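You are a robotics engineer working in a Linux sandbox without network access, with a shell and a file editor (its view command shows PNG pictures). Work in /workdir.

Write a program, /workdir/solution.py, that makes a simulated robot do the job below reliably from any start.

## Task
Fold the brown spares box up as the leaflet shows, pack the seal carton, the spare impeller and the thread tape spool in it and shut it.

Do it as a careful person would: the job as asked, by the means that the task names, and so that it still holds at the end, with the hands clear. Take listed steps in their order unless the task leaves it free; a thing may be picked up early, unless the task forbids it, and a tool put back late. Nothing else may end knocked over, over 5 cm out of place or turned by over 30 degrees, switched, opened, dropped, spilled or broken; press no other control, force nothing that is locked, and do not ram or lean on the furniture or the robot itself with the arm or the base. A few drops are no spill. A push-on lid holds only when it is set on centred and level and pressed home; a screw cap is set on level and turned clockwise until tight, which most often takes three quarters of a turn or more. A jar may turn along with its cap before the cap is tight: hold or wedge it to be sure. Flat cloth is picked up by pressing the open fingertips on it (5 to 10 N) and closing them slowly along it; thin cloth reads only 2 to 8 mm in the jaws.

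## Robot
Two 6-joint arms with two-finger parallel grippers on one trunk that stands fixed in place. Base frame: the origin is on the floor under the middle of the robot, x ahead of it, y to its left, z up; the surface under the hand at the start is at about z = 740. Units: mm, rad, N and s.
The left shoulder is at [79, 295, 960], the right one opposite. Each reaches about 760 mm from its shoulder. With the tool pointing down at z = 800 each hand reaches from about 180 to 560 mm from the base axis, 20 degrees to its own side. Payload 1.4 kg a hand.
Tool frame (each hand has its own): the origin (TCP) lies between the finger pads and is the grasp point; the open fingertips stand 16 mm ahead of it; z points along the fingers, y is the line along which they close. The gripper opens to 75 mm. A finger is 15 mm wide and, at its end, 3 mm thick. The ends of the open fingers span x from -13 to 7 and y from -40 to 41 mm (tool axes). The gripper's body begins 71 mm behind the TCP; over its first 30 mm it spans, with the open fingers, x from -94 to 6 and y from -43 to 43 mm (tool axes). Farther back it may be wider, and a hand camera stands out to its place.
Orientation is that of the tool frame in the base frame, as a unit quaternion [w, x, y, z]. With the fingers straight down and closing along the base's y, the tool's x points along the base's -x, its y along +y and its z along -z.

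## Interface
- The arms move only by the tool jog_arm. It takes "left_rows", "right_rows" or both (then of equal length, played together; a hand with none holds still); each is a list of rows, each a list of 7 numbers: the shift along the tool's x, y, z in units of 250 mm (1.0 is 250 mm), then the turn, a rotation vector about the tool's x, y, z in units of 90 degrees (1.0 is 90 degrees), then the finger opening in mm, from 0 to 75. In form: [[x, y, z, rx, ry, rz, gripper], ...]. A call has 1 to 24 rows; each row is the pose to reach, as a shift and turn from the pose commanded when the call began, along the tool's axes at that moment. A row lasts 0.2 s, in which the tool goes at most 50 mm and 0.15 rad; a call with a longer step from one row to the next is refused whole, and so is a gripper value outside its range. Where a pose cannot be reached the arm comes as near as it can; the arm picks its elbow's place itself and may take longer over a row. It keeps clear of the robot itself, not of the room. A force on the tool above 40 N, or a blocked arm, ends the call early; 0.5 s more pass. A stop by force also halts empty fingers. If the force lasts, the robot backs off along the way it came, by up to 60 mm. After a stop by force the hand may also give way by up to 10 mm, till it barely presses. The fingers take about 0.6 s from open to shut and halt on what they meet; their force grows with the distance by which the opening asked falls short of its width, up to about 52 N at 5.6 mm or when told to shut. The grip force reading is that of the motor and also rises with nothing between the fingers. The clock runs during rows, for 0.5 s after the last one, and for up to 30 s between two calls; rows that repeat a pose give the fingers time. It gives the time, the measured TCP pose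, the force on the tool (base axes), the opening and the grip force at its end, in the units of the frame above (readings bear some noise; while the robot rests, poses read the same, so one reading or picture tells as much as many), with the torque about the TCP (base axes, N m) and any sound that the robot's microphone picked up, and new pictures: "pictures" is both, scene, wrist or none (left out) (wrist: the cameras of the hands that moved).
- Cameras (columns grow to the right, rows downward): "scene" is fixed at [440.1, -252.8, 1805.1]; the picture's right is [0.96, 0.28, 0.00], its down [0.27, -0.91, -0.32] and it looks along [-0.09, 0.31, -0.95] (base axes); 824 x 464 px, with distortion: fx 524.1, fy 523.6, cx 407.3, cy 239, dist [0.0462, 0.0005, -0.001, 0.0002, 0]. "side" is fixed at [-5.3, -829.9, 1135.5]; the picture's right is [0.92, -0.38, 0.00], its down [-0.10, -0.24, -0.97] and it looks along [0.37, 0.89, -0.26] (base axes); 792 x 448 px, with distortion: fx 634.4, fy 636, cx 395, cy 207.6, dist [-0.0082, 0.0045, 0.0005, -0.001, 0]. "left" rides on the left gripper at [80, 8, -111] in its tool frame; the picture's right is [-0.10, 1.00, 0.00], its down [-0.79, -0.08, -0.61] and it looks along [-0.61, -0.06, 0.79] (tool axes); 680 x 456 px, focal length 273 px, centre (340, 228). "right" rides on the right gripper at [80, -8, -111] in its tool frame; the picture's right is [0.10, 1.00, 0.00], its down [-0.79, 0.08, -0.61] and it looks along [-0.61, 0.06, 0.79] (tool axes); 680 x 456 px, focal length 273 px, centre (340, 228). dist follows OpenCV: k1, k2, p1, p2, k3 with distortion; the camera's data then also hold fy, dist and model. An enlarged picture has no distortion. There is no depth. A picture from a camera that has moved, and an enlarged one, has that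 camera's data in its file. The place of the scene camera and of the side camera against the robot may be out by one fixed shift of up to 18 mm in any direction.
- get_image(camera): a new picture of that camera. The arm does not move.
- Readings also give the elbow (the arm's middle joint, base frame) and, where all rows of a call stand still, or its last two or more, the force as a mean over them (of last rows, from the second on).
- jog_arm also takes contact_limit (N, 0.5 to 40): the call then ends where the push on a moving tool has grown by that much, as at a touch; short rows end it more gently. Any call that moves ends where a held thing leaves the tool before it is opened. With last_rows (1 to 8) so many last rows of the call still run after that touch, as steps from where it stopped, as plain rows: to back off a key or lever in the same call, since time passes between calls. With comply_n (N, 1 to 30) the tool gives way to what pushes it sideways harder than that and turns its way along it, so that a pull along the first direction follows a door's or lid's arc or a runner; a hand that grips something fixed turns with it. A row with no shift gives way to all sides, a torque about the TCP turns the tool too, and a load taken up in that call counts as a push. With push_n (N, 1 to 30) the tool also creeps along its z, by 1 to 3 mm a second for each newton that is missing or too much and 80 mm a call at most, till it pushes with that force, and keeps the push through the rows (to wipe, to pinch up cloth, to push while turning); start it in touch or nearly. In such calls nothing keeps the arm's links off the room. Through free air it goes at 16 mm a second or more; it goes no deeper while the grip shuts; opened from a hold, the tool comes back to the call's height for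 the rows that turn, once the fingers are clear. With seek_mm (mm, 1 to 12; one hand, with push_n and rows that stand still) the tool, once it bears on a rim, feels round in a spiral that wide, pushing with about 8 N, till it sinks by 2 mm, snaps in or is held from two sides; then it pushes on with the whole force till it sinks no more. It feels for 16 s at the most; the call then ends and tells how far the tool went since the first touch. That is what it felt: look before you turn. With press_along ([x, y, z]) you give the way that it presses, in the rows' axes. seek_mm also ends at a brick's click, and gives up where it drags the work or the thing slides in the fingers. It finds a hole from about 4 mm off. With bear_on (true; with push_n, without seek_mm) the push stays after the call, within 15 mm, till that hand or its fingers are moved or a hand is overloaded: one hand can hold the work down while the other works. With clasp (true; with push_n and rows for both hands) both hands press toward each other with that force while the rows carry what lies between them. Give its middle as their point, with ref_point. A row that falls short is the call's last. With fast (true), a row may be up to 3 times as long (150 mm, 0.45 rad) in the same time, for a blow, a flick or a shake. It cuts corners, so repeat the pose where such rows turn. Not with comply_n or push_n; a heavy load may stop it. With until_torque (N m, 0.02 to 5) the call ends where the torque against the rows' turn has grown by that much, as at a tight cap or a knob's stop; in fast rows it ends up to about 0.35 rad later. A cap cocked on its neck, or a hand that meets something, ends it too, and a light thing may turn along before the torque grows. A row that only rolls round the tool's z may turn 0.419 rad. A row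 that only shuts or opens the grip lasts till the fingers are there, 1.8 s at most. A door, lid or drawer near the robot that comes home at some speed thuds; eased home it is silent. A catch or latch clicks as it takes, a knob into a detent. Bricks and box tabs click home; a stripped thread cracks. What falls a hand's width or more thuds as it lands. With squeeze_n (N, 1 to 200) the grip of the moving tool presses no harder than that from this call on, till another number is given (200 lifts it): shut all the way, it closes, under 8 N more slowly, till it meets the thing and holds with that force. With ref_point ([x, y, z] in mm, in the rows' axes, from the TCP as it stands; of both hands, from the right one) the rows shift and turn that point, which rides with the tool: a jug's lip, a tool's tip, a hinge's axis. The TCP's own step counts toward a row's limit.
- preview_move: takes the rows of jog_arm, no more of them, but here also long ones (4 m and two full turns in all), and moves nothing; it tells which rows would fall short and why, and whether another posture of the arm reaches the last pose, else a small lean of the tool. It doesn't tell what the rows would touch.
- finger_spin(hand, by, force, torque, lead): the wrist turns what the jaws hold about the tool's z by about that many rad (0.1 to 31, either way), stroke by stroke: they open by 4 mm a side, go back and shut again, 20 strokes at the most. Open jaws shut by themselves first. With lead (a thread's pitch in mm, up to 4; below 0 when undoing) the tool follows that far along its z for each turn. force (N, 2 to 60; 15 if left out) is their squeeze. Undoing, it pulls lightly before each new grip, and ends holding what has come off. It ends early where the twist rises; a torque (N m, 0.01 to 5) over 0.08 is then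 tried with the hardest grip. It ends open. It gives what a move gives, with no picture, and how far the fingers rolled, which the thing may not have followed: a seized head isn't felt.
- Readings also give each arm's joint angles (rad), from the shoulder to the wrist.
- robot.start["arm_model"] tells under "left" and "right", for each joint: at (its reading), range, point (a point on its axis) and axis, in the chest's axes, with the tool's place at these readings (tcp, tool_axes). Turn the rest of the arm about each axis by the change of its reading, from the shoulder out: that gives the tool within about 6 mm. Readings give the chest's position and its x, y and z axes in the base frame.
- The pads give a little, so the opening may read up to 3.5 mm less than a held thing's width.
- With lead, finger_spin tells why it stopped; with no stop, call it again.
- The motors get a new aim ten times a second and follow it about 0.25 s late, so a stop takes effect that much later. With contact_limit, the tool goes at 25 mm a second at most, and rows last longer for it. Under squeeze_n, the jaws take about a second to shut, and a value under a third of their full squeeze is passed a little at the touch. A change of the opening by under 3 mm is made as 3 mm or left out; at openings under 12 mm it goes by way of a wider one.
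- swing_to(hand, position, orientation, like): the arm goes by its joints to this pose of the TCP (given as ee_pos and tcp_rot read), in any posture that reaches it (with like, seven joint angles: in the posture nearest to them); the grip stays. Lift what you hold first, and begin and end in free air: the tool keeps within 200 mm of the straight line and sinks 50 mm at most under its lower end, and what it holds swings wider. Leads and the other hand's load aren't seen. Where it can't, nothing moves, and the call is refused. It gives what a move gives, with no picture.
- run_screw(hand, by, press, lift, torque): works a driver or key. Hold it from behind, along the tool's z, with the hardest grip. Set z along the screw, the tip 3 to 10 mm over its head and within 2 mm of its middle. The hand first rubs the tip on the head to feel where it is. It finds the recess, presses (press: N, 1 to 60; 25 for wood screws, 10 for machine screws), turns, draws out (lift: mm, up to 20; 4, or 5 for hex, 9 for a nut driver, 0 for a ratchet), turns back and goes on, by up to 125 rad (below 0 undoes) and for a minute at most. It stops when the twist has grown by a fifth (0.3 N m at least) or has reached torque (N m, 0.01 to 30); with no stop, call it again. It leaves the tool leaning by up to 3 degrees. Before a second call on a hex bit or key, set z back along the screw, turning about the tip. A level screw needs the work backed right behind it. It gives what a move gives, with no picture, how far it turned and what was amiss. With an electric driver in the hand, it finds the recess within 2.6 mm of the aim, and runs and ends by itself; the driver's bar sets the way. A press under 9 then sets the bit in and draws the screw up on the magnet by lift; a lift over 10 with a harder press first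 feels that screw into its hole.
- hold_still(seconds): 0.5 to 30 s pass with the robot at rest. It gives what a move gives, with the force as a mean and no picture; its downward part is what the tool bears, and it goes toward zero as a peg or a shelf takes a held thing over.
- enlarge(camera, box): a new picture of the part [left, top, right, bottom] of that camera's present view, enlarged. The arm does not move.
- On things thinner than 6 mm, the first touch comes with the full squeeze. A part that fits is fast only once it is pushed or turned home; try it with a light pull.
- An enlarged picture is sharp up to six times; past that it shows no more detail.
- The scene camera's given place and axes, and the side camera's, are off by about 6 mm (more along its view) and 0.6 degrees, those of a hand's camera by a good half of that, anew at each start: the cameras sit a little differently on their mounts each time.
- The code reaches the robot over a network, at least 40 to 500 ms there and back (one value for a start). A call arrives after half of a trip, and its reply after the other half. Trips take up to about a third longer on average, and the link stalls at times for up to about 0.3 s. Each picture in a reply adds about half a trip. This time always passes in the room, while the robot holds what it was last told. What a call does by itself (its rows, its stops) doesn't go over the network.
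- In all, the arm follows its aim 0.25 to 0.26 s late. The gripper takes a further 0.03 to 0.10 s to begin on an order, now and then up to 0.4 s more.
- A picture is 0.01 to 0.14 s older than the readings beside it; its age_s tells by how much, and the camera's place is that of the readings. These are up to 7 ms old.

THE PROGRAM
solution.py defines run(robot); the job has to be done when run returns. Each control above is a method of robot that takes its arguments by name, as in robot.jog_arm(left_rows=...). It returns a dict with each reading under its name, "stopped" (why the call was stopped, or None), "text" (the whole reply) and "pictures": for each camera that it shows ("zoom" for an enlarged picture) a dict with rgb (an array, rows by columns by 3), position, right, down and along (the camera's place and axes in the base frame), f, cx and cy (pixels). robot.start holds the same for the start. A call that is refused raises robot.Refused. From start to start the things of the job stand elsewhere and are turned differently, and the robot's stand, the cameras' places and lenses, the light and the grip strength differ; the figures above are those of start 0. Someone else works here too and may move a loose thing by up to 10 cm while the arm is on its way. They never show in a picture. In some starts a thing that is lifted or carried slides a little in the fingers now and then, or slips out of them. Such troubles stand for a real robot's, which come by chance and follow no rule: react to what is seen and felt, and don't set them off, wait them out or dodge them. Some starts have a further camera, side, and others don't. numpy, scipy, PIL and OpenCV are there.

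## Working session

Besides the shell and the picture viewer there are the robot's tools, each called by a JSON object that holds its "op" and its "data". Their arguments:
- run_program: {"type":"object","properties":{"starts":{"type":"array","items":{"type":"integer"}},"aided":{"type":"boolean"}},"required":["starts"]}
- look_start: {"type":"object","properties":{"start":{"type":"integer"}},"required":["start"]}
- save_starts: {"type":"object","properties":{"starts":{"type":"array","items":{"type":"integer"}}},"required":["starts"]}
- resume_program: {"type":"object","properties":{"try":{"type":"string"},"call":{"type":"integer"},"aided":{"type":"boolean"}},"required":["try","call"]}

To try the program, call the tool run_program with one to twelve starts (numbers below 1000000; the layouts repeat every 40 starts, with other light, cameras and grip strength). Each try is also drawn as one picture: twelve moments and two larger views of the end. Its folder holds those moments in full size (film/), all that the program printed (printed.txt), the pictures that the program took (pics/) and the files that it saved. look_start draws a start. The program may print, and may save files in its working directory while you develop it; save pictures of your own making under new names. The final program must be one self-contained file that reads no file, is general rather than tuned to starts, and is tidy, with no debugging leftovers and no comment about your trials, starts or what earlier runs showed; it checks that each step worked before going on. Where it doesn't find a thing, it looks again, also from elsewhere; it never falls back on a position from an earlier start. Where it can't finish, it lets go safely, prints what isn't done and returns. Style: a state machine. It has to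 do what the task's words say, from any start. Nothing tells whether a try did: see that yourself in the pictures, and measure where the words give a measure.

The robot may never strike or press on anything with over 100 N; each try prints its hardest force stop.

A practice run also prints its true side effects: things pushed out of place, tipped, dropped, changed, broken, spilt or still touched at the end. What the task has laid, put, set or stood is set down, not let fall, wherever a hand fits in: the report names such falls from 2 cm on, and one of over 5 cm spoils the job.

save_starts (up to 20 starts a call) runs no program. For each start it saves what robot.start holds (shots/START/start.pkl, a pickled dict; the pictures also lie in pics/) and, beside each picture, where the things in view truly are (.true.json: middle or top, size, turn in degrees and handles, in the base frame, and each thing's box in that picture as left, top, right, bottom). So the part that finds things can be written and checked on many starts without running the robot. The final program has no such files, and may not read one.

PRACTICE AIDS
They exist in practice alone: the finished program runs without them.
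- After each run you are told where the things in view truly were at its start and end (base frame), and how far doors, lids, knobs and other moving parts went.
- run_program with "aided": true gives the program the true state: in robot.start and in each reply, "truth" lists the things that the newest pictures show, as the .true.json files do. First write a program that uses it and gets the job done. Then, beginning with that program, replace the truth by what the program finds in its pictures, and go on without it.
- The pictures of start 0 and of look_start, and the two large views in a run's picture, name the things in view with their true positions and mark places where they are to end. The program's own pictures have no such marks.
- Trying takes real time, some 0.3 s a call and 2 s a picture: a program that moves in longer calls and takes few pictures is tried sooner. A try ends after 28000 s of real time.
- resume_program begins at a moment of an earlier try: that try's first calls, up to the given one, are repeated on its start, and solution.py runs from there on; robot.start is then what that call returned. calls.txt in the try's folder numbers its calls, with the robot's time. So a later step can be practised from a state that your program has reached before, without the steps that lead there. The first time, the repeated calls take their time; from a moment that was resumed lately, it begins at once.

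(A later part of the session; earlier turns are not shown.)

```bash
cd /workdir; sed -n 1,520p job.py
```

```text
from collections import Counter
from enum import Enum
from itertools import compress, islice, product
from scipy.ndimage import distance_transform_edt
from scipy.sparse import csr_matrix
from scipy.sparse.csgraph import dijkstra
from core import *
from sv import *

# ---------------------------------------------------------------- ways of laying a hand on the box
# A pose is the place of the fingertips and the tool's axes, in the box frame.

FLAT_WIDTH = {'L': 54.7, 'R': 54.7, 'F': 55, 'I': 52.6, 'flap': 46.1, 'LW': 46, 'RW': 46}


def sin(angle):
    return np.sin(rad(angle))


def cos(angle):
    return np.cos(rad(angle))


def heading(angle):
    return np.array([cos(angle), sin(angle), 0])


def ray(angle):
    return np.array([cos(angle), sin(angle)])


def between(a, b, step):
    """Values from after a up to b, no more than step apart."""
    return np.linspace(a, b, int(abs(b - a) / step) + 2)[1:]


def filled_in(path, count):
    """So many rows from each row of a table to the next."""
    return [row for a, b in zip(path, path[1:]) for row in np.linspace(a, b, count + 1)[1:]]


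def springs_back_to(angle):
    """Where a crease comes to rest after it was held at this angle."""
    return 0.635 * angle - 6


class Way:
    """One way to do a step: its cost, its telling poses with their finger openings, and the panels it touches."""

    cost, hands, touches, rests = 0, HANDS, (), ('base',)
    held = None     # how many of the poses are taken while the other hand holds the box
    outcomes = ()   # crease angles that it may leave behind when it goes wrong

    def keys(self):
        raise NotImplementedError


class Across(Way):
    """The jaws across the crease of a panel that lies flat: x runs outward from the crease, w up."""

    def __init__(self, name, side, lean, along=0):
        _, point, out, _ = PANELS[name]
        self.name, self.width, self.out = name, FLAT_WIDTH[name], np.array([*out, 0.])
        self.axis = np.cross(self.out, Z)
        self.origin = np.array([*point, 6 * abs(sin(lean))]) + along * self.axis
        self.R = upright(side * self.axis, lean)
        self.outer = np.sign(self.R[:, 1] @ self.out)
        self.cost, self.touches, self.rests = 0.3 * abs(lean), (name,), ('base', name)
        self.outcomes = [{name: angle} for angle in (0, 20, 42, 65, 88)]
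        self.label = (name, side, lean, along)

    def pose(self, x, w, tilt, y=0):
        """The point that lies y outward of the middle between the tips is at (x, w); the hand tilts inward."""
        R = turn(self.axis, rad(tilt)) @ self.R
        return self.origin + x * self.out + w * Z - y * self.outer * R[:, 1], R

    def polar(self, radius, angle):
        """The shut fingers lie along the panel."""
        return self.pose(radius * cos(angle), CARD / 2 + radius * sin(angle), angle - 90)


class Pinch(Across):
    """The inner finger holds the crease down while the outer one takes the edge up."""

    TILT = 44

    def keys(self):
        return [(self.pose(20, 30, -4), 75), (self.pose(20, 0, -4), 75), (self.pose(0, 3, Pinch.TILT, -26), 52),
                (self.pose(5, 45, 5, -37), 75)]


class Swing(Across):
    """The fingers take the lifted edge by its faces and turn it past upright."""

    TILT, FULL, FLAP, PART = -25, 149, 124, 104

    def __init__(self, name, side, lean, top):
        super().__init__(name, side, lean)
        self.top, self.cost = top, self.cost + 22 * (top == self.PART)
        self.label += (top,)

    def viewing(self):
        return self.pose(-25, 85, 15)

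    def keys(self):
        return [(self.pose(self.width + 14, 40, self.TILT, 16), 32), (self.pose(self.width - 8, 6, self.TILT, 16), 32),
                *[(self.polar(self.width - 14, angle), 3) for angle in between(90, self.top, 35)],
                (self.polar(self.width + 15, 80), 40), (self.viewing(), 75)]


class Stand(Swing):
    """A pinch and then a swing."""

    def keys(self):
        return Pinch.keys(self) + super().keys()


class Grasp(Way):
    """The fingers take a standing side, ear or wing by its faces from above."""

    GAP = 36

    def __init__(self, name, angles, flip, lean):
        self.name, self.angles, self.touches, self.cost = name, angles, (name, name[0]), 0.3 * abs(lean)
        up = np.array([1. if name[0] == 'R' else -1., 0, 0])
        self.point = np.array({'': (123, 0), 'B': (123, 103), 'F': (123, -103), 'W': (108, 196)}[name[1:]] + (CARD / 2,)) * [up[0], 1, 1]
        self.R = turn(Z, rad(lean)) @ np.array([flip * Y, np.cross(-up, flip * Y), -up]).T
        self.outcomes = [{name: angle} for angle in (-10, 20, 55, 87)]
        self.label = (name, flip, lean)

    def pose(self, back=0, **angles):
        R, t = panel_poses({**self.angles, **angles})[self.name]
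        return R @ (self.point - back * self.R[:, 2]) + t, R @ self.R

    def keys(self):
        return [(self.pose(40), self.GAP), (self.pose(), self.GAP)]


class EarTurn(Grasp):
    """The jaws come down already turned a little; shutting them brings the ear there."""

    SIDE, FIRST, TOP = 87, 22, 148

    def at(self, angle, back=0):
        return self.pose(back, **{self.name[0]: self.SIDE, self.name: angle})

    def start(self):
        return min(self.angles[self.name] + self.FIRST, max(self.angles[self.name], 45))

    def first(self, back=0):
        return self.pose(back, **{self.name: self.start()})

    def keys(self):
        return [(self.first(40), 62), (self.first(), 62), (self.at(60), 3), (self.at(90), 3), (self.at(120), 3), (self.at(self.TOP), 3), (self.at(80, 40), 24)]


class Lift(Grasp):
    """A wing serves as the handle by which the lid and the back wall come off the bench."""

    TOP = 60

    def __init__(self, name, angles, flip, lean):
        super().__init__(name, angles, flip, lean)
        self.touches, self.rests, self.outcomes = (name,), ('base', 'B'), [{'B': angle} for angle in (0, 22, 45)]

    def keys(self):
        return super().keys() + [(self.pose(B=self.TOP), 3), (self.pose(40, B=springs_back_to(self.TOP)), self.GAP)]


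class WallGrasp(Way):
    """The fingers take the finished front wall by its faces."""

    GAP, touches = 36, ('F', 'T', 'I', 'LF', 'RF')

    def __init__(self, u, flip, lean):
        self.tip, self.R, self.cost = np.array([u, -63, 38.]), upright(flip * X, lean), 0.2 * abs(lean)
        self.label = ('wall', u, flip, lean)

    def pose(self, back=0):
        return self.tip - back * self.R[:, 2], self.R

    def keys(self):
        return [(self.pose(45), self.GAP), (self.pose(), self.GAP)]


def wall_grasps():
    return [WallGrasp(flip * u, flip, lean) for flip in (1, -1) for u in (0, 45) for lean in (-15, 0, 18, 36)]


class Shut(Way):
    """The jaws straddle the lid's far crease. The rear finger pushes the lid over, the front one bends the flap inward."""

    # the angles of the back wall and of the lid, the hand's tilt toward the front, the opening
    RAISE = np.array([(20, 0, -35, 75), (88, 0, -35, 75), (90, 12, -40, 75)])
    CLOSE = np.array([(90, 12, -40, 75), (90, 12, -40, 56), (90, 12, -31, 46), (90, 12, -20, 32), (90, 40, 9, 32), (89, 74, 40, 32), (90, 74, 25, 44),
                      (90, 76, 5, 58), (90, 93, 0, 60)])
    REACH, touches, held = 31, ('lid', 'flap', 'LW', 'RW', 'F', 'T', 'I', 'LF', 'RF'), 4
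    SHUT = dict(B=88, lid=94, flap=86)
    outcomes = [dict(B=wall, lid=lid, flap=72) for wall, lid in ((22, 0), (50, 0), (55, 20), (60, 45), (84, 62))] + [SHUT]

    def __init__(self, angles, side, lean, u):
        self.start, self.u, self.cost = (angles['B'], angles['lid'], -35, 75), u, 0.3 * abs(lean) + 0.1 * abs(u)
        self.R, self.lower = upright(side * X, lean), 6 * abs(sin(lean))
        self.rear = np.sign(self.R[1, 1])
        self.label = ('shut', side, lean, u)

    def at(self, wall, lid, tilt, gap, back=0):
        R, t = panel_poses({'B': wall, 'lid': lid})['lid']
        tool, slope = turn(X, rad(tilt)) @ self.R, turn(X, rad(max(wall + lid, 90 + tilt)))
        rear_tip = R @ [self.u, 244.5, CARD / 2] + t - slope @ [0, self.REACH, CARD / 2] + (self.lower + back) * turn(X, rad(tilt))[:, 2]
        return rear_tip - self.rear * gap / 2 * tool[:, 1], tool

    def keys(self):
        return [(self.at(*self.start, 70), 75), *[(self.at(*k), k[3]) for k in (self.start, *self.CLOSE[[0, 3, 4, 5, 8]])],
                (self.at(*self.CLOSE[-1], 60), 75)]


class Hold(Way):
    """Both fingertips press the blank on the bench."""

    GAP = 70

    def __init__(self, panel, v, direction, lean):
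        self.tip = np.array([0, v, CARD + 6 * abs(sin(lean))])
        self.R, self.cost, self.rests = upright(heading(direction), lean), 0.15 * abs(lean), ('base', panel)
        self.label = (panel, v, direction, lean)

    def pose(self, up=0):
        return self.tip + up * Z, self.R

    def keys(self):
        return [(self.pose(30), self.GAP), (self.pose(), self.GAP)]


def holds(*spots):
    return [Hold(*spot, direction, lean) for spot in spots for direction in range(0, 360, 30) for lean in (-15, 0, 20, 36)]


class Roll(Across):
    """The front wall: it is pushed up, its top crease is broken, and its inner wall is rolled over."""

    # the wall's angle, that of both top creases together, the hand's tilt, the push inward and downward
    RISE = np.array([(0, 22, -28, 0, 0), (15, 38, -28, 1.5, -1), (35, 45, -25, 2, -.5), (60, 42, -20, 2, .5), (85, 40, -15, 2, 1.5)])
    # the outer fingertip's height, the hand's tilt, the opening, the push inward and downward
    TUCK = np.array([(48, -40, 75, 3.5, 0), (48, -40, 50, 3, .5), (49, -22, 38, 2, 3), (47, 0, 32, 1, 4.5), (36, 0, 28, 0, 5)])
    LOW, TOP, LOCKED = 8, 108, dict(F=89.6, T=81, I=98.4)

    def __init__(self, side, lean):
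        super().__init__('F', side, lean, 12 * side)
        self.touches, self.rests = ('F', 'T', 'I', 'LF', 'RF'), ('base', 'F', 'I')
        self.outcomes = [dict(zip('FTI', angles)) for angles in (
            (0, 0, 20), (25, 2, 22), (50, 2, 22), (22, 52, 20), (18, 75, 32), (50, 55, 25), (55, 60, 55))] + [self.LOCKED]

    def on_edge(self, wall, bend, tilt, off=0):
        """The shut fingers lie against the inner wall's edge."""
        edge = 55 * ray(wall) + 6.9 * ray(wall + 10) + 52.6 * ray(wall + bend) + 1.5 * ray(wall + bend - 90) + [0, 1.5]
        return self.pose(*(edge - min(11, edge[1] - 6) * ray(max(wall + bend, 102 + tilt)) + [off, 0]), tilt, -1.5)

    def deep(self, wall, top, back=0):
        """The jaws hold the inner wall and the wall's top as one; their tips lie just short of the top crease."""
        return self.pose(*(55 * ray(wall) + (back + 3.5) * ray(wall + top) + [0, 1.5]), wall + top - 90)

    def behind(self, wall, off=0, back=0):
        """The jaws are wide open, the outer finger lies behind the wall's top."""
        tilt = self.TUCK[0, 1]
        top = 55.5 * ray(wall) + 1.5 * ray(wall - 90) + [off, 1.5]
        return self.pose(*(top - min(9, top[1] - 3) * ray(max(wall, 90 + tilt)) + back * ray(90 + tilt)), tilt, 37.5)

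    def astride(self, height, tilt, gap):
        """The outer finger keeps the wall upright, the inner one bears on the inner wall."""
        return self.pose(2.5 + tilt / 40, height, tilt, gap / 2)

    def keys(self):
        return ([(self.on_edge(0, 45, -28, 25), 0), *[(self.on_edge(*k[:3]), 0) for k in self.RISE[::2]], (self.deep(52, 22, 80), 40),
                 (self.deep(self.LOW, self.TOP), 3), (self.behind(22, 10, 60), 75), (self.behind(22), 75)]
                + [(self.astride(*k[:3]), k[2]) for k in self.TUCK[[0, 3]]] + [(self.astride(w, 0, 40), 40) for w in (7, 80)])


class Take:
    """The jaws round a part; the direction of the hand's camera is in the part's frame."""

    def __init__(self, direction, lean):
        self.direction, self.lean = direction, lean
        self.tip, self.R = (3.5 + 6 * abs(sin(lean))) * Z, upright(heading(direction), lean)

    def pose(self, place, up=0):
        return self.tip + [*place[:2], BENCH + up], turn(Z, place[2]) @ self.R


class Put(Way):
    """A part is lowered into the box, as near to its slot as the walls and the other parts let it and the fingers."""

    WALLS = np.array([(-85, -58), (85, 61.5)])
    FLOOR = np.array([(-81, -53), (81, 61.5)])      # what the wings and the flap leave free
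    ABOVE, touches = 70, ('L', 'R', 'F', 'T', 'I', 'LF', 'RF', 'LB', 'RB')

    def __init__(self, part, direction, lean, hands, others):
        self.take, self.hands, self.gap = Take(direction, lean), hands, part.width + 8
        fingers = (hand_points(self.gap) - TIP * Z) @ self.take.R.T + self.take.tip + CARD * Z
        fingers = fingers[fingers[:, 2] < 61]
        low = np.maximum(self.WALLS[0] - fingers[:, :2].min(0), self.FLOOR[0] - part.body[:, :2].min(0)) + 3.5
        high = np.minimum(self.WALLS[1] - fingers[:, :2].max(0), self.FLOOR[1] - part.body[:, :2].max(0)) - 3.5
        spots = np.insert(np.clip(np.mgrid[-6:7:2, -12:13:6].reshape(2, -1).T + part.slot, low, high), 2, 0, axis=1)
        moving = np.vstack([fingers[fingers[:, 2] < 34], part.body[part.body[:, 2] == 0] + 2 * CARD * Z])
        room = np.minimum(others.query(spots[:, None] + moving, distance_upper_bound=9)[0].min(1), 8)
        costs = np.abs(spots[:, :2] - part.slot) @ [1.5, .3] + 4 * (8 - room)
        best = np.argmin(costs)
        self.spot, self.cost = spots[best], costs[best] + .1 * abs(lean)
        self.fits = (low <= high).all() and room[best] > 2.5 and abs(self.spot[0] - part.slot[0]) < 7
        self.label = (part.name, direction, lean, self.spot[:2], round(room[best], 1))

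    def pose(self, up=0):
        return self.take.pose(self.spot, CARD + up - BENCH)

    def keys(self):
        return [(self.pose(self.ABOVE), self.gap), (self.pose(), self.gap)]


def place_frames(places):
    """Rotations and shifts of box frames from rows of x, y and yaw."""
    c, s, zero = np.cos(places[:, 2]), np.sin(places[:, 2]), np.zeros(len(places))
    return np.stack([c, -s, zero, s, c, zero, zero, zero, zero + 1], -1).reshape(-1, 3, 3), np.c_[places[:, :2], zero + BENCH]


# ---------------------------------------------------------------- where to do a step

class Planner:
    """Finds a hand and a way for a step, a place for the box at which there is one, and a route to that place."""

    AXES = np.arange(220, 680, 20), np.arange(-380, 400, 20), rad(np.arange(0, 360, 10))
    CORNER, VOXEL, VOXELS = np.array([-100, -800, BENCH]), 8, (140, 200, 48)
    LEVER = np.array([1, 1, 170])       # a turn of one radian counts as so many millimetres

    def __init__(self, rig, scout):
        self.rig, self.belief, self.scout = rig, rig.belief, scout
        self.resting = {hand: arm.chain.surface(arm.chain.solve(*rig.REST[hand]), 75, KEPT_CLEAR) for hand, arm in rig.arms.items()}
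        self.field = self.things = None
        self.chosen, self.failed = [], []       # hands with the first poses of their ways

    def note_failure(self):
        self.failed, self.chosen = self.failed + self.chosen, []

    def failures(self, hand, way):
        """How often much the same way has gone wrong."""
        return sum(hand == h and np.linalg.norm(way.tips[0] - w.tips[0]) < 25 and np.trace(way.turns[0].T @ w.turns[0]) > 2.98 for h, w in self.failed)

    def voxels(self, points):
        return tuple(np.moveaxis(np.clip((points - self.CORNER) / self.VOXEL + .5, 0, np.array(self.VOXELS) - 1).astype(int), -1, 0))

    def map_room(self):
        """Maps how far each point lies from the robot's trunk and from the things on the bench."""
        empty, self.things = np.ones(self.VOXELS, bool), cKDTree(np.vstack([self.CORNER, *self.rig.obstacles.values()]))
        empty[self.voxels(self.things.data)] = False
        points = np.moveaxis(np.indices(self.VOXELS), 0, -1) * self.VOXEL + self.CORNER
        self.field = np.minimum(distance_transform_edt(empty) * self.VOXEL, trunk_distance(points))

    def room(self, points, places):
        """How far points that go with the box stay from all else."""
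        R, t = place_frames(places)
        return self.field[self.voxels(points @ R.transpose(0, 2, 1) + t[:, None])].min(1)

    def on_bench(self, places, names, margin):
        R, t = place_frames(places)
        corners = R[:, :2, :2] @ np.vstack([PANELS[name][3] for name in names]).T + t[:, :2, None]
        return (corners.min(2) > self.scout.bench[0] + margin).all(1)

    def free(self, places):
        """How much room the box has at these places; none where it would not lie safely on the bench."""
        points = panel_points(self.belief.angles())
        points = np.vstack([points[::60], outline_of(points), outline_of(points[points[:, 2] < 12], 20)])
        return np.where(self.on_bench(places, ('base', 'B'), -30), self.room(points, places), -1)

    def clear_of_box(self, ways):
        """Those ways in which the hand keeps off the panels that it is not to touch."""
        angles, trees, kept = self.belief.angles(), {}, []
        for way in ways:
            if way.touches not in trees:
                points = panel_points(angles, [name for name in NAMES if name not in way.touches])
                trees[way.touches] = cKDTree(np.vstack([points[points[:, 2] > 12], [0, 0, 1e4]]))
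            poses, way.gaps = zip(*way.keys())
            way.tips, way.turns = map(np.array, zip(*poses))
            hands = np.array([(hand_points(gap) - TIP * Z) @ R.T + tip for (tip, R), gap in zip(poses, way.gaps)])
            way.points, way.while_held = hands.reshape(-1, 3), hands[:way.held].reshape(-1, 3)
            room = trees[way.touches].query(way.points, distance_upper_bound=20)[0].min()
            if room > 6 and hands[:, -len(HAND_BODY):, 2].min() > 10:
                way.penalty = way.cost + 20 - min(room, 20)
                way.outline = np.vstack([outline_of(way.points[way.points[:, 2] < top]) for top in (way.points[:, 2].min() + 25, 125, 999)
                                         if top > way.points[:, 2].min()])
                kept.append(way)
        return kept

    def pair(self, ways, holding):
        """Notes for each way which holds leave it room."""
        for way in ways:
            tree = cKDTree(way.while_held)
            way.holds = np.array([tree.query(hold.points[::3], distance_upper_bound=30)[0].min() > 22 for hold in holding], bool)

    def joints(self, hand, way, places):
        R, t = place_frames(places)
        q, slack = self.rig.arms[hand].chain.inverse(way.tips @ R.transpose(0, 2, 1) + t[:, None], R[:, None] @ way.turns,
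                                                     self.belief.offsets(hand))
        return q, slack.min(1)

    def reaches(self, hand, ways, places, wanted):
        """For each way and place, whether the hand gets there."""
        good = np.zeros((len(ways), len(places)), bool)
        for row, way in zip(good, ways):
            left = np.flatnonzero(self.on_bench(places, way.rests, 100 * wanted - 5) & (hand in way.hands))
            left = left[self.joints(hand, way, places[left])[1] > wanted]
            row[left] = self.room(way.outline, places[left]) > 8 + 70 * wanted
        return good

    def ranked(self, hand, ways, place, avoid, wanted):
        """The ways that this hand can take at a place, the best first, each with its worth and the arm's joints."""
        trees = self.things, cKDTree(avoid)
        tried = [(way, *self.joints(hand, way, place)) for way, good in zip(ways, self.reaches(hand, ways, place, wanted)) if good[0]]
        tried = [(min(100 * slack[0], 30) - way.penalty - 15 * self.failures(hand, way), way, q[0]) for way, q, slack in tried]
        for worth, way, q in sorted(tried, key=lambda entry: -entry[0])[:20]:
            room = min(self.rig.clearance(hand, k, gap, trees, False) for k, gap in zip(q, way.gaps))
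            if room > 8 + 70 * wanted + 6 * self.failures(hand, way):
                yield worth + min(room - 30, 0), way, q

    def at(self, place, ways, holding, wanted):
        """The working hand, its way and the other hand's hold; or None."""
        place, choices = np.atleast_2d(place), []
        for hand in HANDS:
            for worth, way, q in islice(self.ranked(hand, ways, place, self.resting[other(hand)], wanted), 3):
                if not holding:
                    choices.append((worth, hand, way, None))
                    continue
                swept = np.vstack([self.rig.arms[hand].chain.surface(k, gap, KEPT_CLEAR) for k, gap in zip(q[:way.held], way.gaps)])
                holds_left = list(compress(holding, way.holds))
                choices += [(min(worth, other_worth), hand, way, hold) for other_worth, hold, _ in
                            islice(self.ranked(other(hand), holds_left, place, swept, wanted), 3)]
        return max(choices, key=lambda choice: choice[0])[1:] if choices else None

    def change(self, start, goal):
        change = goal - start
        change[..., 2] = (change[..., 2] + np.pi) % (2 * np.pi) - np.pi
        return change

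    def standing_sides(self):
        return [name for name in 'LR' if self.belief.angles()[name] > 48]

    def routes(self):
        """The cost of sliding the box to each place of a grid, and each place's forerunner. Only a standing side turns it."""
        here, turns = self.belief.x[Belief.BOX], (-1, 0, 1) if self.standing_sides() else (0,)
        self.grid = np.stack(np.meshgrid(*self.AXES, indexing='ij'), -1).reshape(-1, 3) + [0, 0, here[2]]
        room, shape = self.free(self.grid), [len(axis) for axis in self.AXES]
        reached = np.min([np.linalg.norm(self.grid[:, :2] - arm.chain.foot[:2], axis=1) for arm in self.rig.arms.values()], 0) < 640
        distance = np.linalg.norm(self.change(here, self.grid) * self.LEVER, axis=1)
        usable = reached & (room >= np.minimum(max(self.free(here[None])[0], 0) + distance / 8 - 4, 14))
        cells, index = np.indices(shape).reshape(3, -1).T, np.arange(len(room))
        near = np.flatnonzero(usable & (distance < 45) & np.isin((cells[:, 2] + 1) % shape[2] - 1, turns))
        links = [(np.full(len(near), len(room)), near, distance[near] + 1)]
        for step in product((-1, 0, 1), (-1, 0, 1), turns):
            to = np.ravel_multi_index((cells + step).T, shape, mode=('clip', 'clip', 'wrap'))
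            keep = usable & usable[to] & (to != index)
            length = np.linalg.norm(self.change(self.grid[keep], self.grid[to[keep]]) * self.LEVER, axis=1)
            links.append((index[keep], to[keep], length * np.interp(room[to[keep]], [10, 35], [3, 1])))
        source, target, cost = map(np.concatenate, zip(*links))
        cost, before = dijkstra(csr_matrix((cost, (source, target)), (len(room) + 1,) * 2), indices=len(room), return_predecessors=True)
        return np.where(room > 16, cost[:-1], np.inf), before

    def station(self, ways, holding, wanted):
        """A route to the nearest place at which one of the ways can be taken, or None."""
        cost, before = self.routes()
        order = np.argsort(cost)[:np.isfinite(cost).sum()]
        failed = np.full((1, 3), 1e4)
        for cells in np.array_split(order, len(order) // 1000 + 1):
            good = np.zeros(len(cells), bool)
            for hand in HANDS:
                works = self.reaches(hand, ways, self.grid[cells], wanted)
                left = np.flatnonzero(works.any(0))
                held = not holding or np.array([way.holds for way in ways]) @ self.reaches(other(hand), holding, self.grid[cells[left]], wanted)
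                good[left] |= (works[:, left] & held).any(0)
            for cell in cells[good]:
                if len(failed) > 60 or np.linalg.norm(self.change(self.grid[cell], failed) * self.LEVER, axis=1).min() < 38:
                    continue
                if self.at(self.grid[cell], ways, holding, wanted):
                    route = [cell]
                    while before[route[0]] < len(self.grid):
                        route.insert(0, before[route[0]])
                    return list(self.grid[route])
                failed = np.vstack([failed, self.grid[cell]])
        return None

    def path(self, goal):
        """Places on the straight way from where the box is to the goal."""
        start = self.belief.x[Belief.BOX]
        change = self.change(start, goal)
        return start + np.linspace(0, 1, int(np.linalg.norm(change * self.LEVER) / 14) + 2)[:, None] * change

    def carrier(self, route):
        """The farthest place of a route to which one hand can slide the box, with that hand and its hold."""
        angles = self.belief.angles()
        holding = self.clear_of_box([Grasp(name, angles, flip, lean) for name in self.standing_sides() for flip in (1, -1)
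                                     for lean in (-30, -15, 0, 15, 30)] or holds(('base', 25)))
        for goal in route[::-1]:
            path = self.path(goal)
            room = self.free(path)
            if len(route) > 1 and room.min() < min(room[0] - 5, 12):
                continue
            tried = [(way.penalty - min(100 * self.joints(hand, way, path)[1].min(), 30), hand, way) for hand in HANDS
                     for way, good in zip(holding, self.reaches(hand, holding, path[::-1][::2], .08)) if good.all()]
            for _, hand, way in sorted(tried, key=lambda entry: entry[0])[:12]:
                trees = self.things, cKDTree(self.resting[other(hand)])
                q, slack = self.joints(hand, way, path)
                if slack.min() > .08 and min(self.rig.clearance(hand, k, way.GAP, trees, False) for k in q[::3, 1]) > 12:
                    return goal, hand, way
        raise Trouble('neither hand can slide the box')


# ---------------------------------------------------------------- the steps

class Carrier:
    """Picks the parts up from the bench and sets them down on it."""

    ABOVE = 55
```

```bash
cd /workdir; sed -n 520,880p job.py
```

```text
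    def __init__(self, rig, scout, planner):
        self.rig, self.scout, self.planner = rig, scout, planner

    def note(self, *args, **options):
        pass

    def trees(self, hand, part):
        """All that a hand has to keep clear of while it handles a part."""
        R, t = self.rig.belief.box()
        things = [points for name, points in self.rig.obstacles.items() if name != part.name]
        return cKDTree(np.vstack([panel_points(self.rig.belief.angles()) @ R.T + t, *things])), cKDTree(self.planner.resting[other(hand)])

    def worth(self, hand, poses, gap, trees):
        """How easily a hand gets to these poses; 0 if it does not."""
        q, slack = self.rig.arms[hand].chain.inverse(*map(np.array, zip(*poses)), self.rig.belief.offsets(hand))
        room = slack.min() > .03 and min(self.rig.clearance(hand, k, gap, trees, False) for k in q)
        return (min(100 * slack.min(), 25) + 1.5 * min(room, 20)) * (room > 6)

    def takes(self, hand, part, place, leans, trees, crosswise=False):
        """The ways in which a hand can take a part at a place, the best first."""
        takes = [Take(direction, lean) for lean in leans for direction in range(0, 360, 15 if part.is_round else 90 if crosswise else 180)]
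        worth = [self.worth(hand, [take.pose(place), take.pose(place, self.ABOVE)], 75, trees) for take in takes]
        order = np.argsort([.3 * abs(take.lean) - w for take, w in zip(takes, worth)])
        return [takes[i] for i in order if worth[i]]

    def confirm(self, hand, part):
        """Looks from the hand whether the part still lies where it was."""
        before = part.place
        if part not in self.scout.spot_parts(self.rig.glance(hand)):
            self.scout.put_down(part, None)
            raise Trouble(f'the {part.name} is not where it was')
        if np.linalg.norm((part.place - before) * [1, 1, 50]) > 25:
            raise Trouble(f'the {part.name} has been moved')

    def pick(self, hand, part, take):
        rig, arm = self.rig, self.rig.arms[hand]
        rig.park(other(hand))
        rig.travel(hand, *take.pose(part.place, self.ABOVE), 75)
        self.confirm(hand, part)
        place = part.place
        tip, R = take.pose(place)
        rig.move(hand, dict(tip=tip + 32 * Z, R=R), dict(tip=tip + 1 * Z, step=8))
        rig.settle(hand, 1.5)
        rig.move(hand, dict(grip=0, rows=7), squeeze_n=rig.PART_SQUEEZE)
        self.note(' picked', part.name, place[:2], take.direction, take.lean, hand=hand, truth=True)
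        self.scout.put_down(part, None)
        if not -9 < arm.gap - np.ptp(part.corners @ heading(take.direction + 90)) < 4:
            raise Trouble(f'the {part.name} is not between the fingers')
        arm.load = (part.points(place) - tip) @ R + TIP * Z
        rig.move(hand, dict(tip=tip + 34 * Z, step=10))
        self.still_holds(hand, part)

    def still_holds(self, hand, part):
        if self.rig.arms[hand].gap < 25:
            raise Trouble(f'the {part.name} has slipped out of the fingers')

    def release(self, hand, gap, up):
        arm = self.rig.arms[hand]
        arm.grip, arm.load = arm.gap, None
        self.rig.move(hand, dict(grip=gap), dict(rows=3), squeeze_n=200)
        self.rig.move(hand, dict(tip=self.rig.tip(hand)[0] + up * Z, step=10))

    def set_down(self, hand, part, take, place):
        self.rig.travel(hand, *take.pose(place, 34), 0)
        self.still_holds(hand, part)
        self.rig.move(hand, dict(tip=take.pose(place, 8)[0], step=10), dict(tip=take.pose(place, -1)[0], step=3))
        self.release(hand, 75, self.ABOVE)
        self.scout.put_down(part, place)
        self.confirm(hand, part)

    def move_aside(self, part):
        """Lays a part far to the right, where it is out of the way and handy to pack; False if no hand can take it."""
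        (x0, y0), (x1, y1) = self.scout.bench
        spots = np.mgrid[y0 + 60:y1 - 60:25, x0 + 55:x1 - 55:25].reshape(2, -1).T[:, ::-1]
        for hand in HANDS[::-1]:
            trees, foot = self.trees(hand, part), self.rig.arms[hand].chain.foot
            takes = self.takes(hand, part, part.place, (-25, -12, 0, 15, 25, 35, 44), trees, True)
            for spot in spots[trees[0].query(np.insert(spots, 2, BENCH, axis=1))[0] > 75] if takes else ():
                for take, swerve in product(takes[:4], (0, 45, -45, 90, -90)):
                    place = np.array([*spot, np.arctan2(*(foot[:2] - spot)[::-1]) + rad(swerve - take.direction)])
                    if all(self.worth(hand, [t.pose(place), t.pose(place, self.ABOVE)], 75, trees) > 42
                           for t in (take, Take(take.direction * part.is_round, 15))):
                        self.note('aside', hand, part.name, place[:2])
                        self.pick(hand, part, take)
                        self.set_down(hand, part, take, place)
                        return True
        return False

    def pull(self, part):
        """Draws a part that lies too far off nearer under the shut fingertips."""
        rig, hand = self.rig, self.scout.nearer_hand(part.points(part.place).mean(0))
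        trees, home = self.trees(hand, part), unit([*rig.arms[hand].chain.foot[:2] - part.place[:2], 0])

        def poses(R):
            tip = np.array([*part.place[:2], BENCH + part.height]) + (15 if part.height < 20 else 4) * home
            return [(tip + 35 * Z + 20 * home, R), (tip, R), (tip + 80 * home, R), (tip + 80 * home + 50 * Z, R)]

        turns = [upright(home, lean) @ turn(Z, rad(roll)) for lean in (48, 54, 60) for roll in (-90, -65, 65, 90)]
        worth = [self.worth(hand, poses(R), 0, trees) for R in turns]
        if not max(worth):
            raise Trouble(f'the {part.name} is out of reach')
        R = turns[np.argmax(worth)]
        rig.park(other(hand))
        rig.travel(hand, *poses(R)[0], 75)
        self.confirm(hand, part)
        _, on, nearer, off = (tip for tip, _ in poses(R))
        rig.move(hand, dict(tip=on + 14 * Z, grip=0, rows=5))
        rig.settle(hand, 2)
        rig.move(hand, dict(tip=on - 1.5 * Z, step=3), dict(force=-4 * Z, rows=2), dict(tip=nearer, force=1.5 * home - 4 * Z, step=6),
                 dict(force=0 * Z, rows=2), dict(tip=off, step=10), dict(grip=75, rows=3))
        self.note(' pulled', part.name, hand=hand, truth=True)
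        self.scout.put_down(part, None)
        self.scout.spot_parts(rig.glance(hand))

    def clear_away(self):
        """Moves aside that part which lies most in the way; False if there is none left."""
        loose = [part for part in self.scout.parts if part.place is not None and part.spot is None and not part.moved_aside]
        for part in sorted(loose, key=lambda part: np.linalg.norm(part.place[:2] - (400, 50))):
            part.moved_aside = True
            if self.move_aside(part):
                return True
        return False


class Folder:
    """The steps that are done on the box."""

    def __init__(self, rig, scout):
        self.rig, self.belief, self.scout, self.planner = rig, rig.belief, scout, Planner(rig, scout)
        self.carrier = Carrier(rig, scout, self.planner)
        self.outcomes = ()

    def note(self, *args, **options):
        pass

    def leg(self, pose, **options):
        R, t = self.belief.box()
        return dict(tip=R @ pose[0] + t, R=R @ pose[1], **options)

    def approach(self, hand, pose, grip):
        """Goes to a pose by the box and looks at it from there."""
        self.rig.travel(hand, **self.leg(pose), grip=grip)
        before = self.belief.x[Belief.BOX].copy()
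        self.check(hand)
        if np.linalg.norm(self.planner.change(before, self.belief.x[Belief.BOX]) * Planner.LEVER) > 22:
            raise Trouble('the box has been moved')

    def check(self, hand, guesses=({},)):
        found = self.belief.explain([self.rig.glance(hand)], guesses)
        if not found:
            raise Trouble('the box does not look as expected')
        return found

    def has_card(self, hand):
        return 1 < self.rig.arms[hand].gap < 5

    def prepare(self, ways, holding=()):
        """Chooses how to do a step, having first slid the box to where it can be done."""
        planner, self.outcomes, self.planner.chosen = self.planner, (), []
        ways, holding = planner.clear_of_box(ways), planner.clear_of_box(holding)
        if not ways:
            raise Trouble('the box leaves the hand no room')
        planner.pair(ways, holding)
        for count in range(10):
            self.scout.spot_parts(self.rig.overview())
            planner.map_room()
            choice = planner.at(self.belief.x[Belief.BOX], ways, holding, .07 if count else .12)
            if choice:
                self.note('plan', choice[0], choice[1].label, choice[2] and choice[2].label)
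                self.rig.park(other(choice[0]))
                self.outcomes = choice[1].outcomes
                planner.chosen = [(hand, way) for hand, way in zip((choice[0], other(choice[0])), choice[1:]) if way]
                return choice
            route = planner.station(ways, holding, .22) or planner.station(ways, holding, .14)
            if not route and self.carrier.clear_away():
                continue
            route = route or planner.station(ways, holding, .09)
            if not route:
                break
            self.slide(*planner.carrier(route))
        raise Trouble('there is no place at which the hands reach the box')

    def slide(self, goal, hand, way):
        """Slides the box over the bench: by a standing side, or under two fingertips while it is flat."""
        rig, by_side = self.rig, isinstance(way, Grasp)
        self.note('slide', hand, way.label, goal[:2], deg(goal[2]))
        self.rig.park(other(hand))
        if by_side:
            self.approach(hand, way.pose(40), way.GAP)
            way.angles = self.belief.angles()
            rig.move(hand, self.leg(way.pose(), step=10), dict(grip=0, rows=5))
            if not self.has_card(hand):
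                raise Trouble('the side is not between the fingers')
        else:
            self.hold(hand, way, 5)
        rows, path = [], self.planner.path(goal)
        force = 0 * Z if by_side else 2 * unit([*(path[-1] - path[0])[:2], 0]) - 5 * Z
        for place in path[1:]:
            self.belief.x[Belief.BOX] = place
            rows += rig.line(hand, **self.leg(way.pose()), force=force)
        rig.play(hand, rows)
        if by_side:
            rig.move(hand, dict(rows=2), dict(grip=30, rows=4), self.leg(way.pose(45)), dict(grip=75, rows=2))
        else:
            rig.move(hand, dict(rows=2), dict(force=-2 * Z, rows=4))
            self.let_go(hand, way)
        self.measure(hand)

    def hold(self, hand, way, press=12):
        self.approach(hand, way.pose(30), way.GAP)
        self.rig.move(hand, self.leg(way.pose(6)), self.leg(way.pose(-2), step=3))
        self.rig.move(hand, self.leg(way.pose(), force=-press * Z))

    def let_go(self, hand, way):
        self.rig.move(hand, dict(force=0 * Z), self.leg(way.pose(30)))

    def measure(self, hand, spread=8, otherwise=(), **expected):
        """Looks how far the creases stand after a step that may also have nudged the box."""
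        self.belief.expect(spread, **expected)
        self.belief.box_nudged()
        found = self.check(hand, [{}, *otherwise])
        self.note(' seen', {n: f'{self.belief.angles()[n]:.0f}+-{self.belief.spread(n):.1f}' for n in expected}, f'fit {found:.2f}', truth=True)

    def pinch(self, hand, way):
        """Lifts the edge of a flat panel so that it stays off the bench."""
        rig, arm, width, tilt = self.rig, self.rig.arms[hand], way.width, -4
        middle = width + 5 - 37.5

        def tilting_moment():
            moment = arm.moment - np.cross(TIP * arm.pose[1][:, 2] / 1000, arm.felt)
            return -moment @ self.belief.box()[0] @ way.axis

        def rolled(tilt, gap):
            pose = way.pose(middle - gap / 2, 3, tilt, -gap / 2)
            return self.leg(pose, force=-7 / max(np.hypot(*pose[1][:2, 2]), .44) * Z, point=-way.outer * gap / 2 * Y)

        self.approach(hand, way.pose(middle, 30, tilt), 75)
        rig.move(hand, self.leg(way.pose(middle, 8, tilt)), self.leg(way.pose(middle, -1.5, tilt), step=3))
        rig.move(hand, self.leg(way.pose(middle, 1, tilt), force=-16 * Z))
        for count in range(16):     # until both fingertips bear
            outer_bears = tilting_moment() <= -.3
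            if count and not outer_bears:
                break
            tilt += .5 if outer_bears else -2
            rig.move(hand, self.leg(way.pose(middle, 1, tilt), rows=2))
        if tilting_moment() > .1:
            tilt -= .5
            rig.move(hand, self.leg(way.pose(middle, 1, tilt), rows=2))
        rig.move(hand, dict(grip=width + 14, force=-10 * Z, rows=2))
        rig.move(hand, dict(grip=width + 9, rows=2))
        rig.move(hand, dict(grip=width - 8, rows=8), squeeze_n=14)
        gap, gaps, level = arm.gap, [arm.gap], tilt
        for goal in (20, 32, Pinch.TILT):
            rig.move(hand, *[rolled(t, gap) for t in between(tilt, goal, 4)])
            tilt = goal
            gaps.append(arm.gap)
            if arm.gap < width - 7:
                break
        else:
            self.rig.dwell(6)
        self.note('pinched', level, count, gaps, truth=True)
        rig.move(hand, *[rolled(t, gap) for t in between(tilt, 20, 5)])
        arm.grip = arm.gap
        rig.move(hand, dict(grip=75, force=0 * Z, rows=3), self.leg(way.pose(middle - gap / 2, 25, 15, -37)),
                 self.leg(way.pose(5, 45, 5, -37)), squeeze_n=200)
        self.measure(hand, **{way.name: 18})

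    def swing(self, hand, way):
        """Takes a lifted panel by its faces and bends it so far that it stays nearly upright."""
        rig, tilt = self.rig, way.TILT
        angle = self.belief.angles()[way.name]
        edge_x, edge_w = way.width * cos(angle), way.width * sin(angle)
        depth = min((edge_w - 5) / cos(tilt), 20)
        top = way.top if depth > 10 else 75       # a shallow hold only serves to raise the edge further
        x, w, radius = edge_x + depth * sin(tilt), edge_w - depth * cos(tilt), way.width - depth

        def outer_tip(x, w, **options):
            return self.leg(way.pose(x, w, tilt, 16), **options)

        self.approach(hand, way.pose(x + 22, edge_w + 20, tilt, 16), 32)
        rig.move(hand, outer_tip(x + 10, w + 4, step=8), outer_tip(x + 6, w, step=4))
        rig.settle(hand, 1.5)
        rig.move(hand, outer_tip(x - 1, w, step=3))
        rig.settle(hand)
        rig.move(hand, dict(grip=0, rows=5), squeeze_n=10)
        rig.move(hand, self.leg(way.polar(radius - 1, 90 + tilt), step=4), dict(rows=2), squeeze_n=200)
        angle, held = 90 + tilt, self.has_card(hand)
        if held:
            rig.move(hand, *[self.leg(way.polar(radius, a), force=-np.interp(a, [100, 130], [3, 6]) * Z)
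                             for a in between(angle, top, 4)])
            self.rig.dwell(12 if top > 120 else 5)
            self.note(' held', depth, hand=hand, truth=True)
            angle = max(springs_back_to(top), 90 + tilt)
            rig.move(hand, *[self.leg(way.polar(radius, a), force=0 * Z) for a in between(top, angle, 4)])
        rig.move(hand, dict(grip=24, rows=4), self.leg(way.polar(way.width + 15, angle)), self.leg(way.viewing(), grip=75))
        if held and way.name in 'LR' and top == way.FULL:      # the ears have rubbed on the walls beside them
            self.belief.expect(4, **{way.name + ear: -11 for ear in 'FB'})
        self.measure(hand, 6, [{way.name: a} for a in (20, 40, 62)], **{way.name: springs_back_to(top) if held else 20})
        return held and top == way.top

    def lift_edge(self, hand, way):
        for _ in range(5):
            if way.width * sin(self.belief.angles()[way.name]) > 12.5:
                return
            self.pinch(hand, way)
        raise Trouble(f'the edge of panel {way.name} does not come up')

    def stand(self, names):
        """Stands up whichever of these panels is handiest; the first side may only be raised enough to turn the box by."""
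        angles, tops = self.belief.angles(), [Swing.FULL] + [Swing.PART] * (not self.planner.standing_sides())
        hand, way, _ = self.prepare([(Swing if angles[name] > 17 else Stand)(name, side, lean, top) for name in names
                                     for side in (1, -1) for lean in (-12, 0, 12, 25, 35)
                                     for top in ([Swing.FLAP] if name == 'flap' else tops)])
        for _ in range(3):
            self.lift_edge(hand, way)
            if self.swing(hand, way):
                return

    def lift_inner_wall(self):
        hand, way, _ = self.prepare([Pinch('I', side, lean) for side in (1, -1) for lean in (-12, 0, 12, 25, 35)])
        self.lift_edge(hand, way)

    def turn_an_ear(self, names):
        angles = self.belief.angles()
        spots = [('lid', 150), ('lid', 205)] + ([('F', -85), ('I', -150)] if angles['I'] < 5 else [('B', 100)])
        hand, way, hold = self.prepare([EarTurn(name, angles, flip, lean) for name in names for flip in (1, -1)
                                        for lean in (-12, 0, 12)], holds(*spots))
        self.rig.park(hand)
        self.hold(other(hand), hold)
        self.turn_ear(hand, way)
        self.let_go(other(hand), hold)

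    def turn_ear(self, hand, way):
        rig, side = self.rig, way.name[0]
        self.approach(hand, way.first(40), 62)
        way.angles = self.belief.angles()
        start, rest = way.start(), springs_back_to(way.TOP)
        rig.move(hand, self.leg(way.first(), step=10), dict(grip=0, rows=7))
        rig.move(hand, self.leg(way.at(start), rows=2), *[self.leg(way.at(a)) for a in between(start, way.TOP, 5)])
        self.rig.dwell(12)
        self.note(' turned', hand=hand, truth=True)
        rig.move(hand, *[self.leg(way.at(a)) for a in between(way.TOP, rest, 5)])
        rig.move(hand, dict(grip=24, rows=4), self.leg(way.at(rest, 40)), dict(grip=75, rows=2))
        self.measure(hand, 3, **{way.name: rest, side: way.SIDE})

    def raise_wall(self, hand, way):
        rig, path = self.rig, way.RISE.copy()
        self.approach(hand, way.on_edge(0, 45, path[0, 2], 25), 0)
        path[0, 1], inward = self.belief.angles()['T'] + self.belief.angles()['I'], self.belief.box()[0] @ Y
        rig.move(hand, self.leg(way.on_edge(*path[0, :3], 12), step=8), self.leg(way.on_edge(*path[0, :3]), step=4))
        rig.move(hand, *[self.leg(way.on_edge(*k[:3]), force=k[3] * inward - k[4] * Z) for k in filled_in(path, 5)])
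        rig.dwell(6)
        rig.move(hand, self.leg(way.on_edge(65, 30, -15), force=0 * Z, step=8), self.leg(way.on_edge(50, 22, -15, 15), step=8),
                 self.leg(way.deep(52, 22, 80)), dict(grip=75, rows=2))
        self.belief.expect(1.5, T=2)
        self.measure(hand, F=50, I=22)

    def break_top(self, hand, way):
        rig, angles = self.rig, self.belief.angles()
        wall, top = angles['F'], angles['T'] + .88 * angles['I']
```

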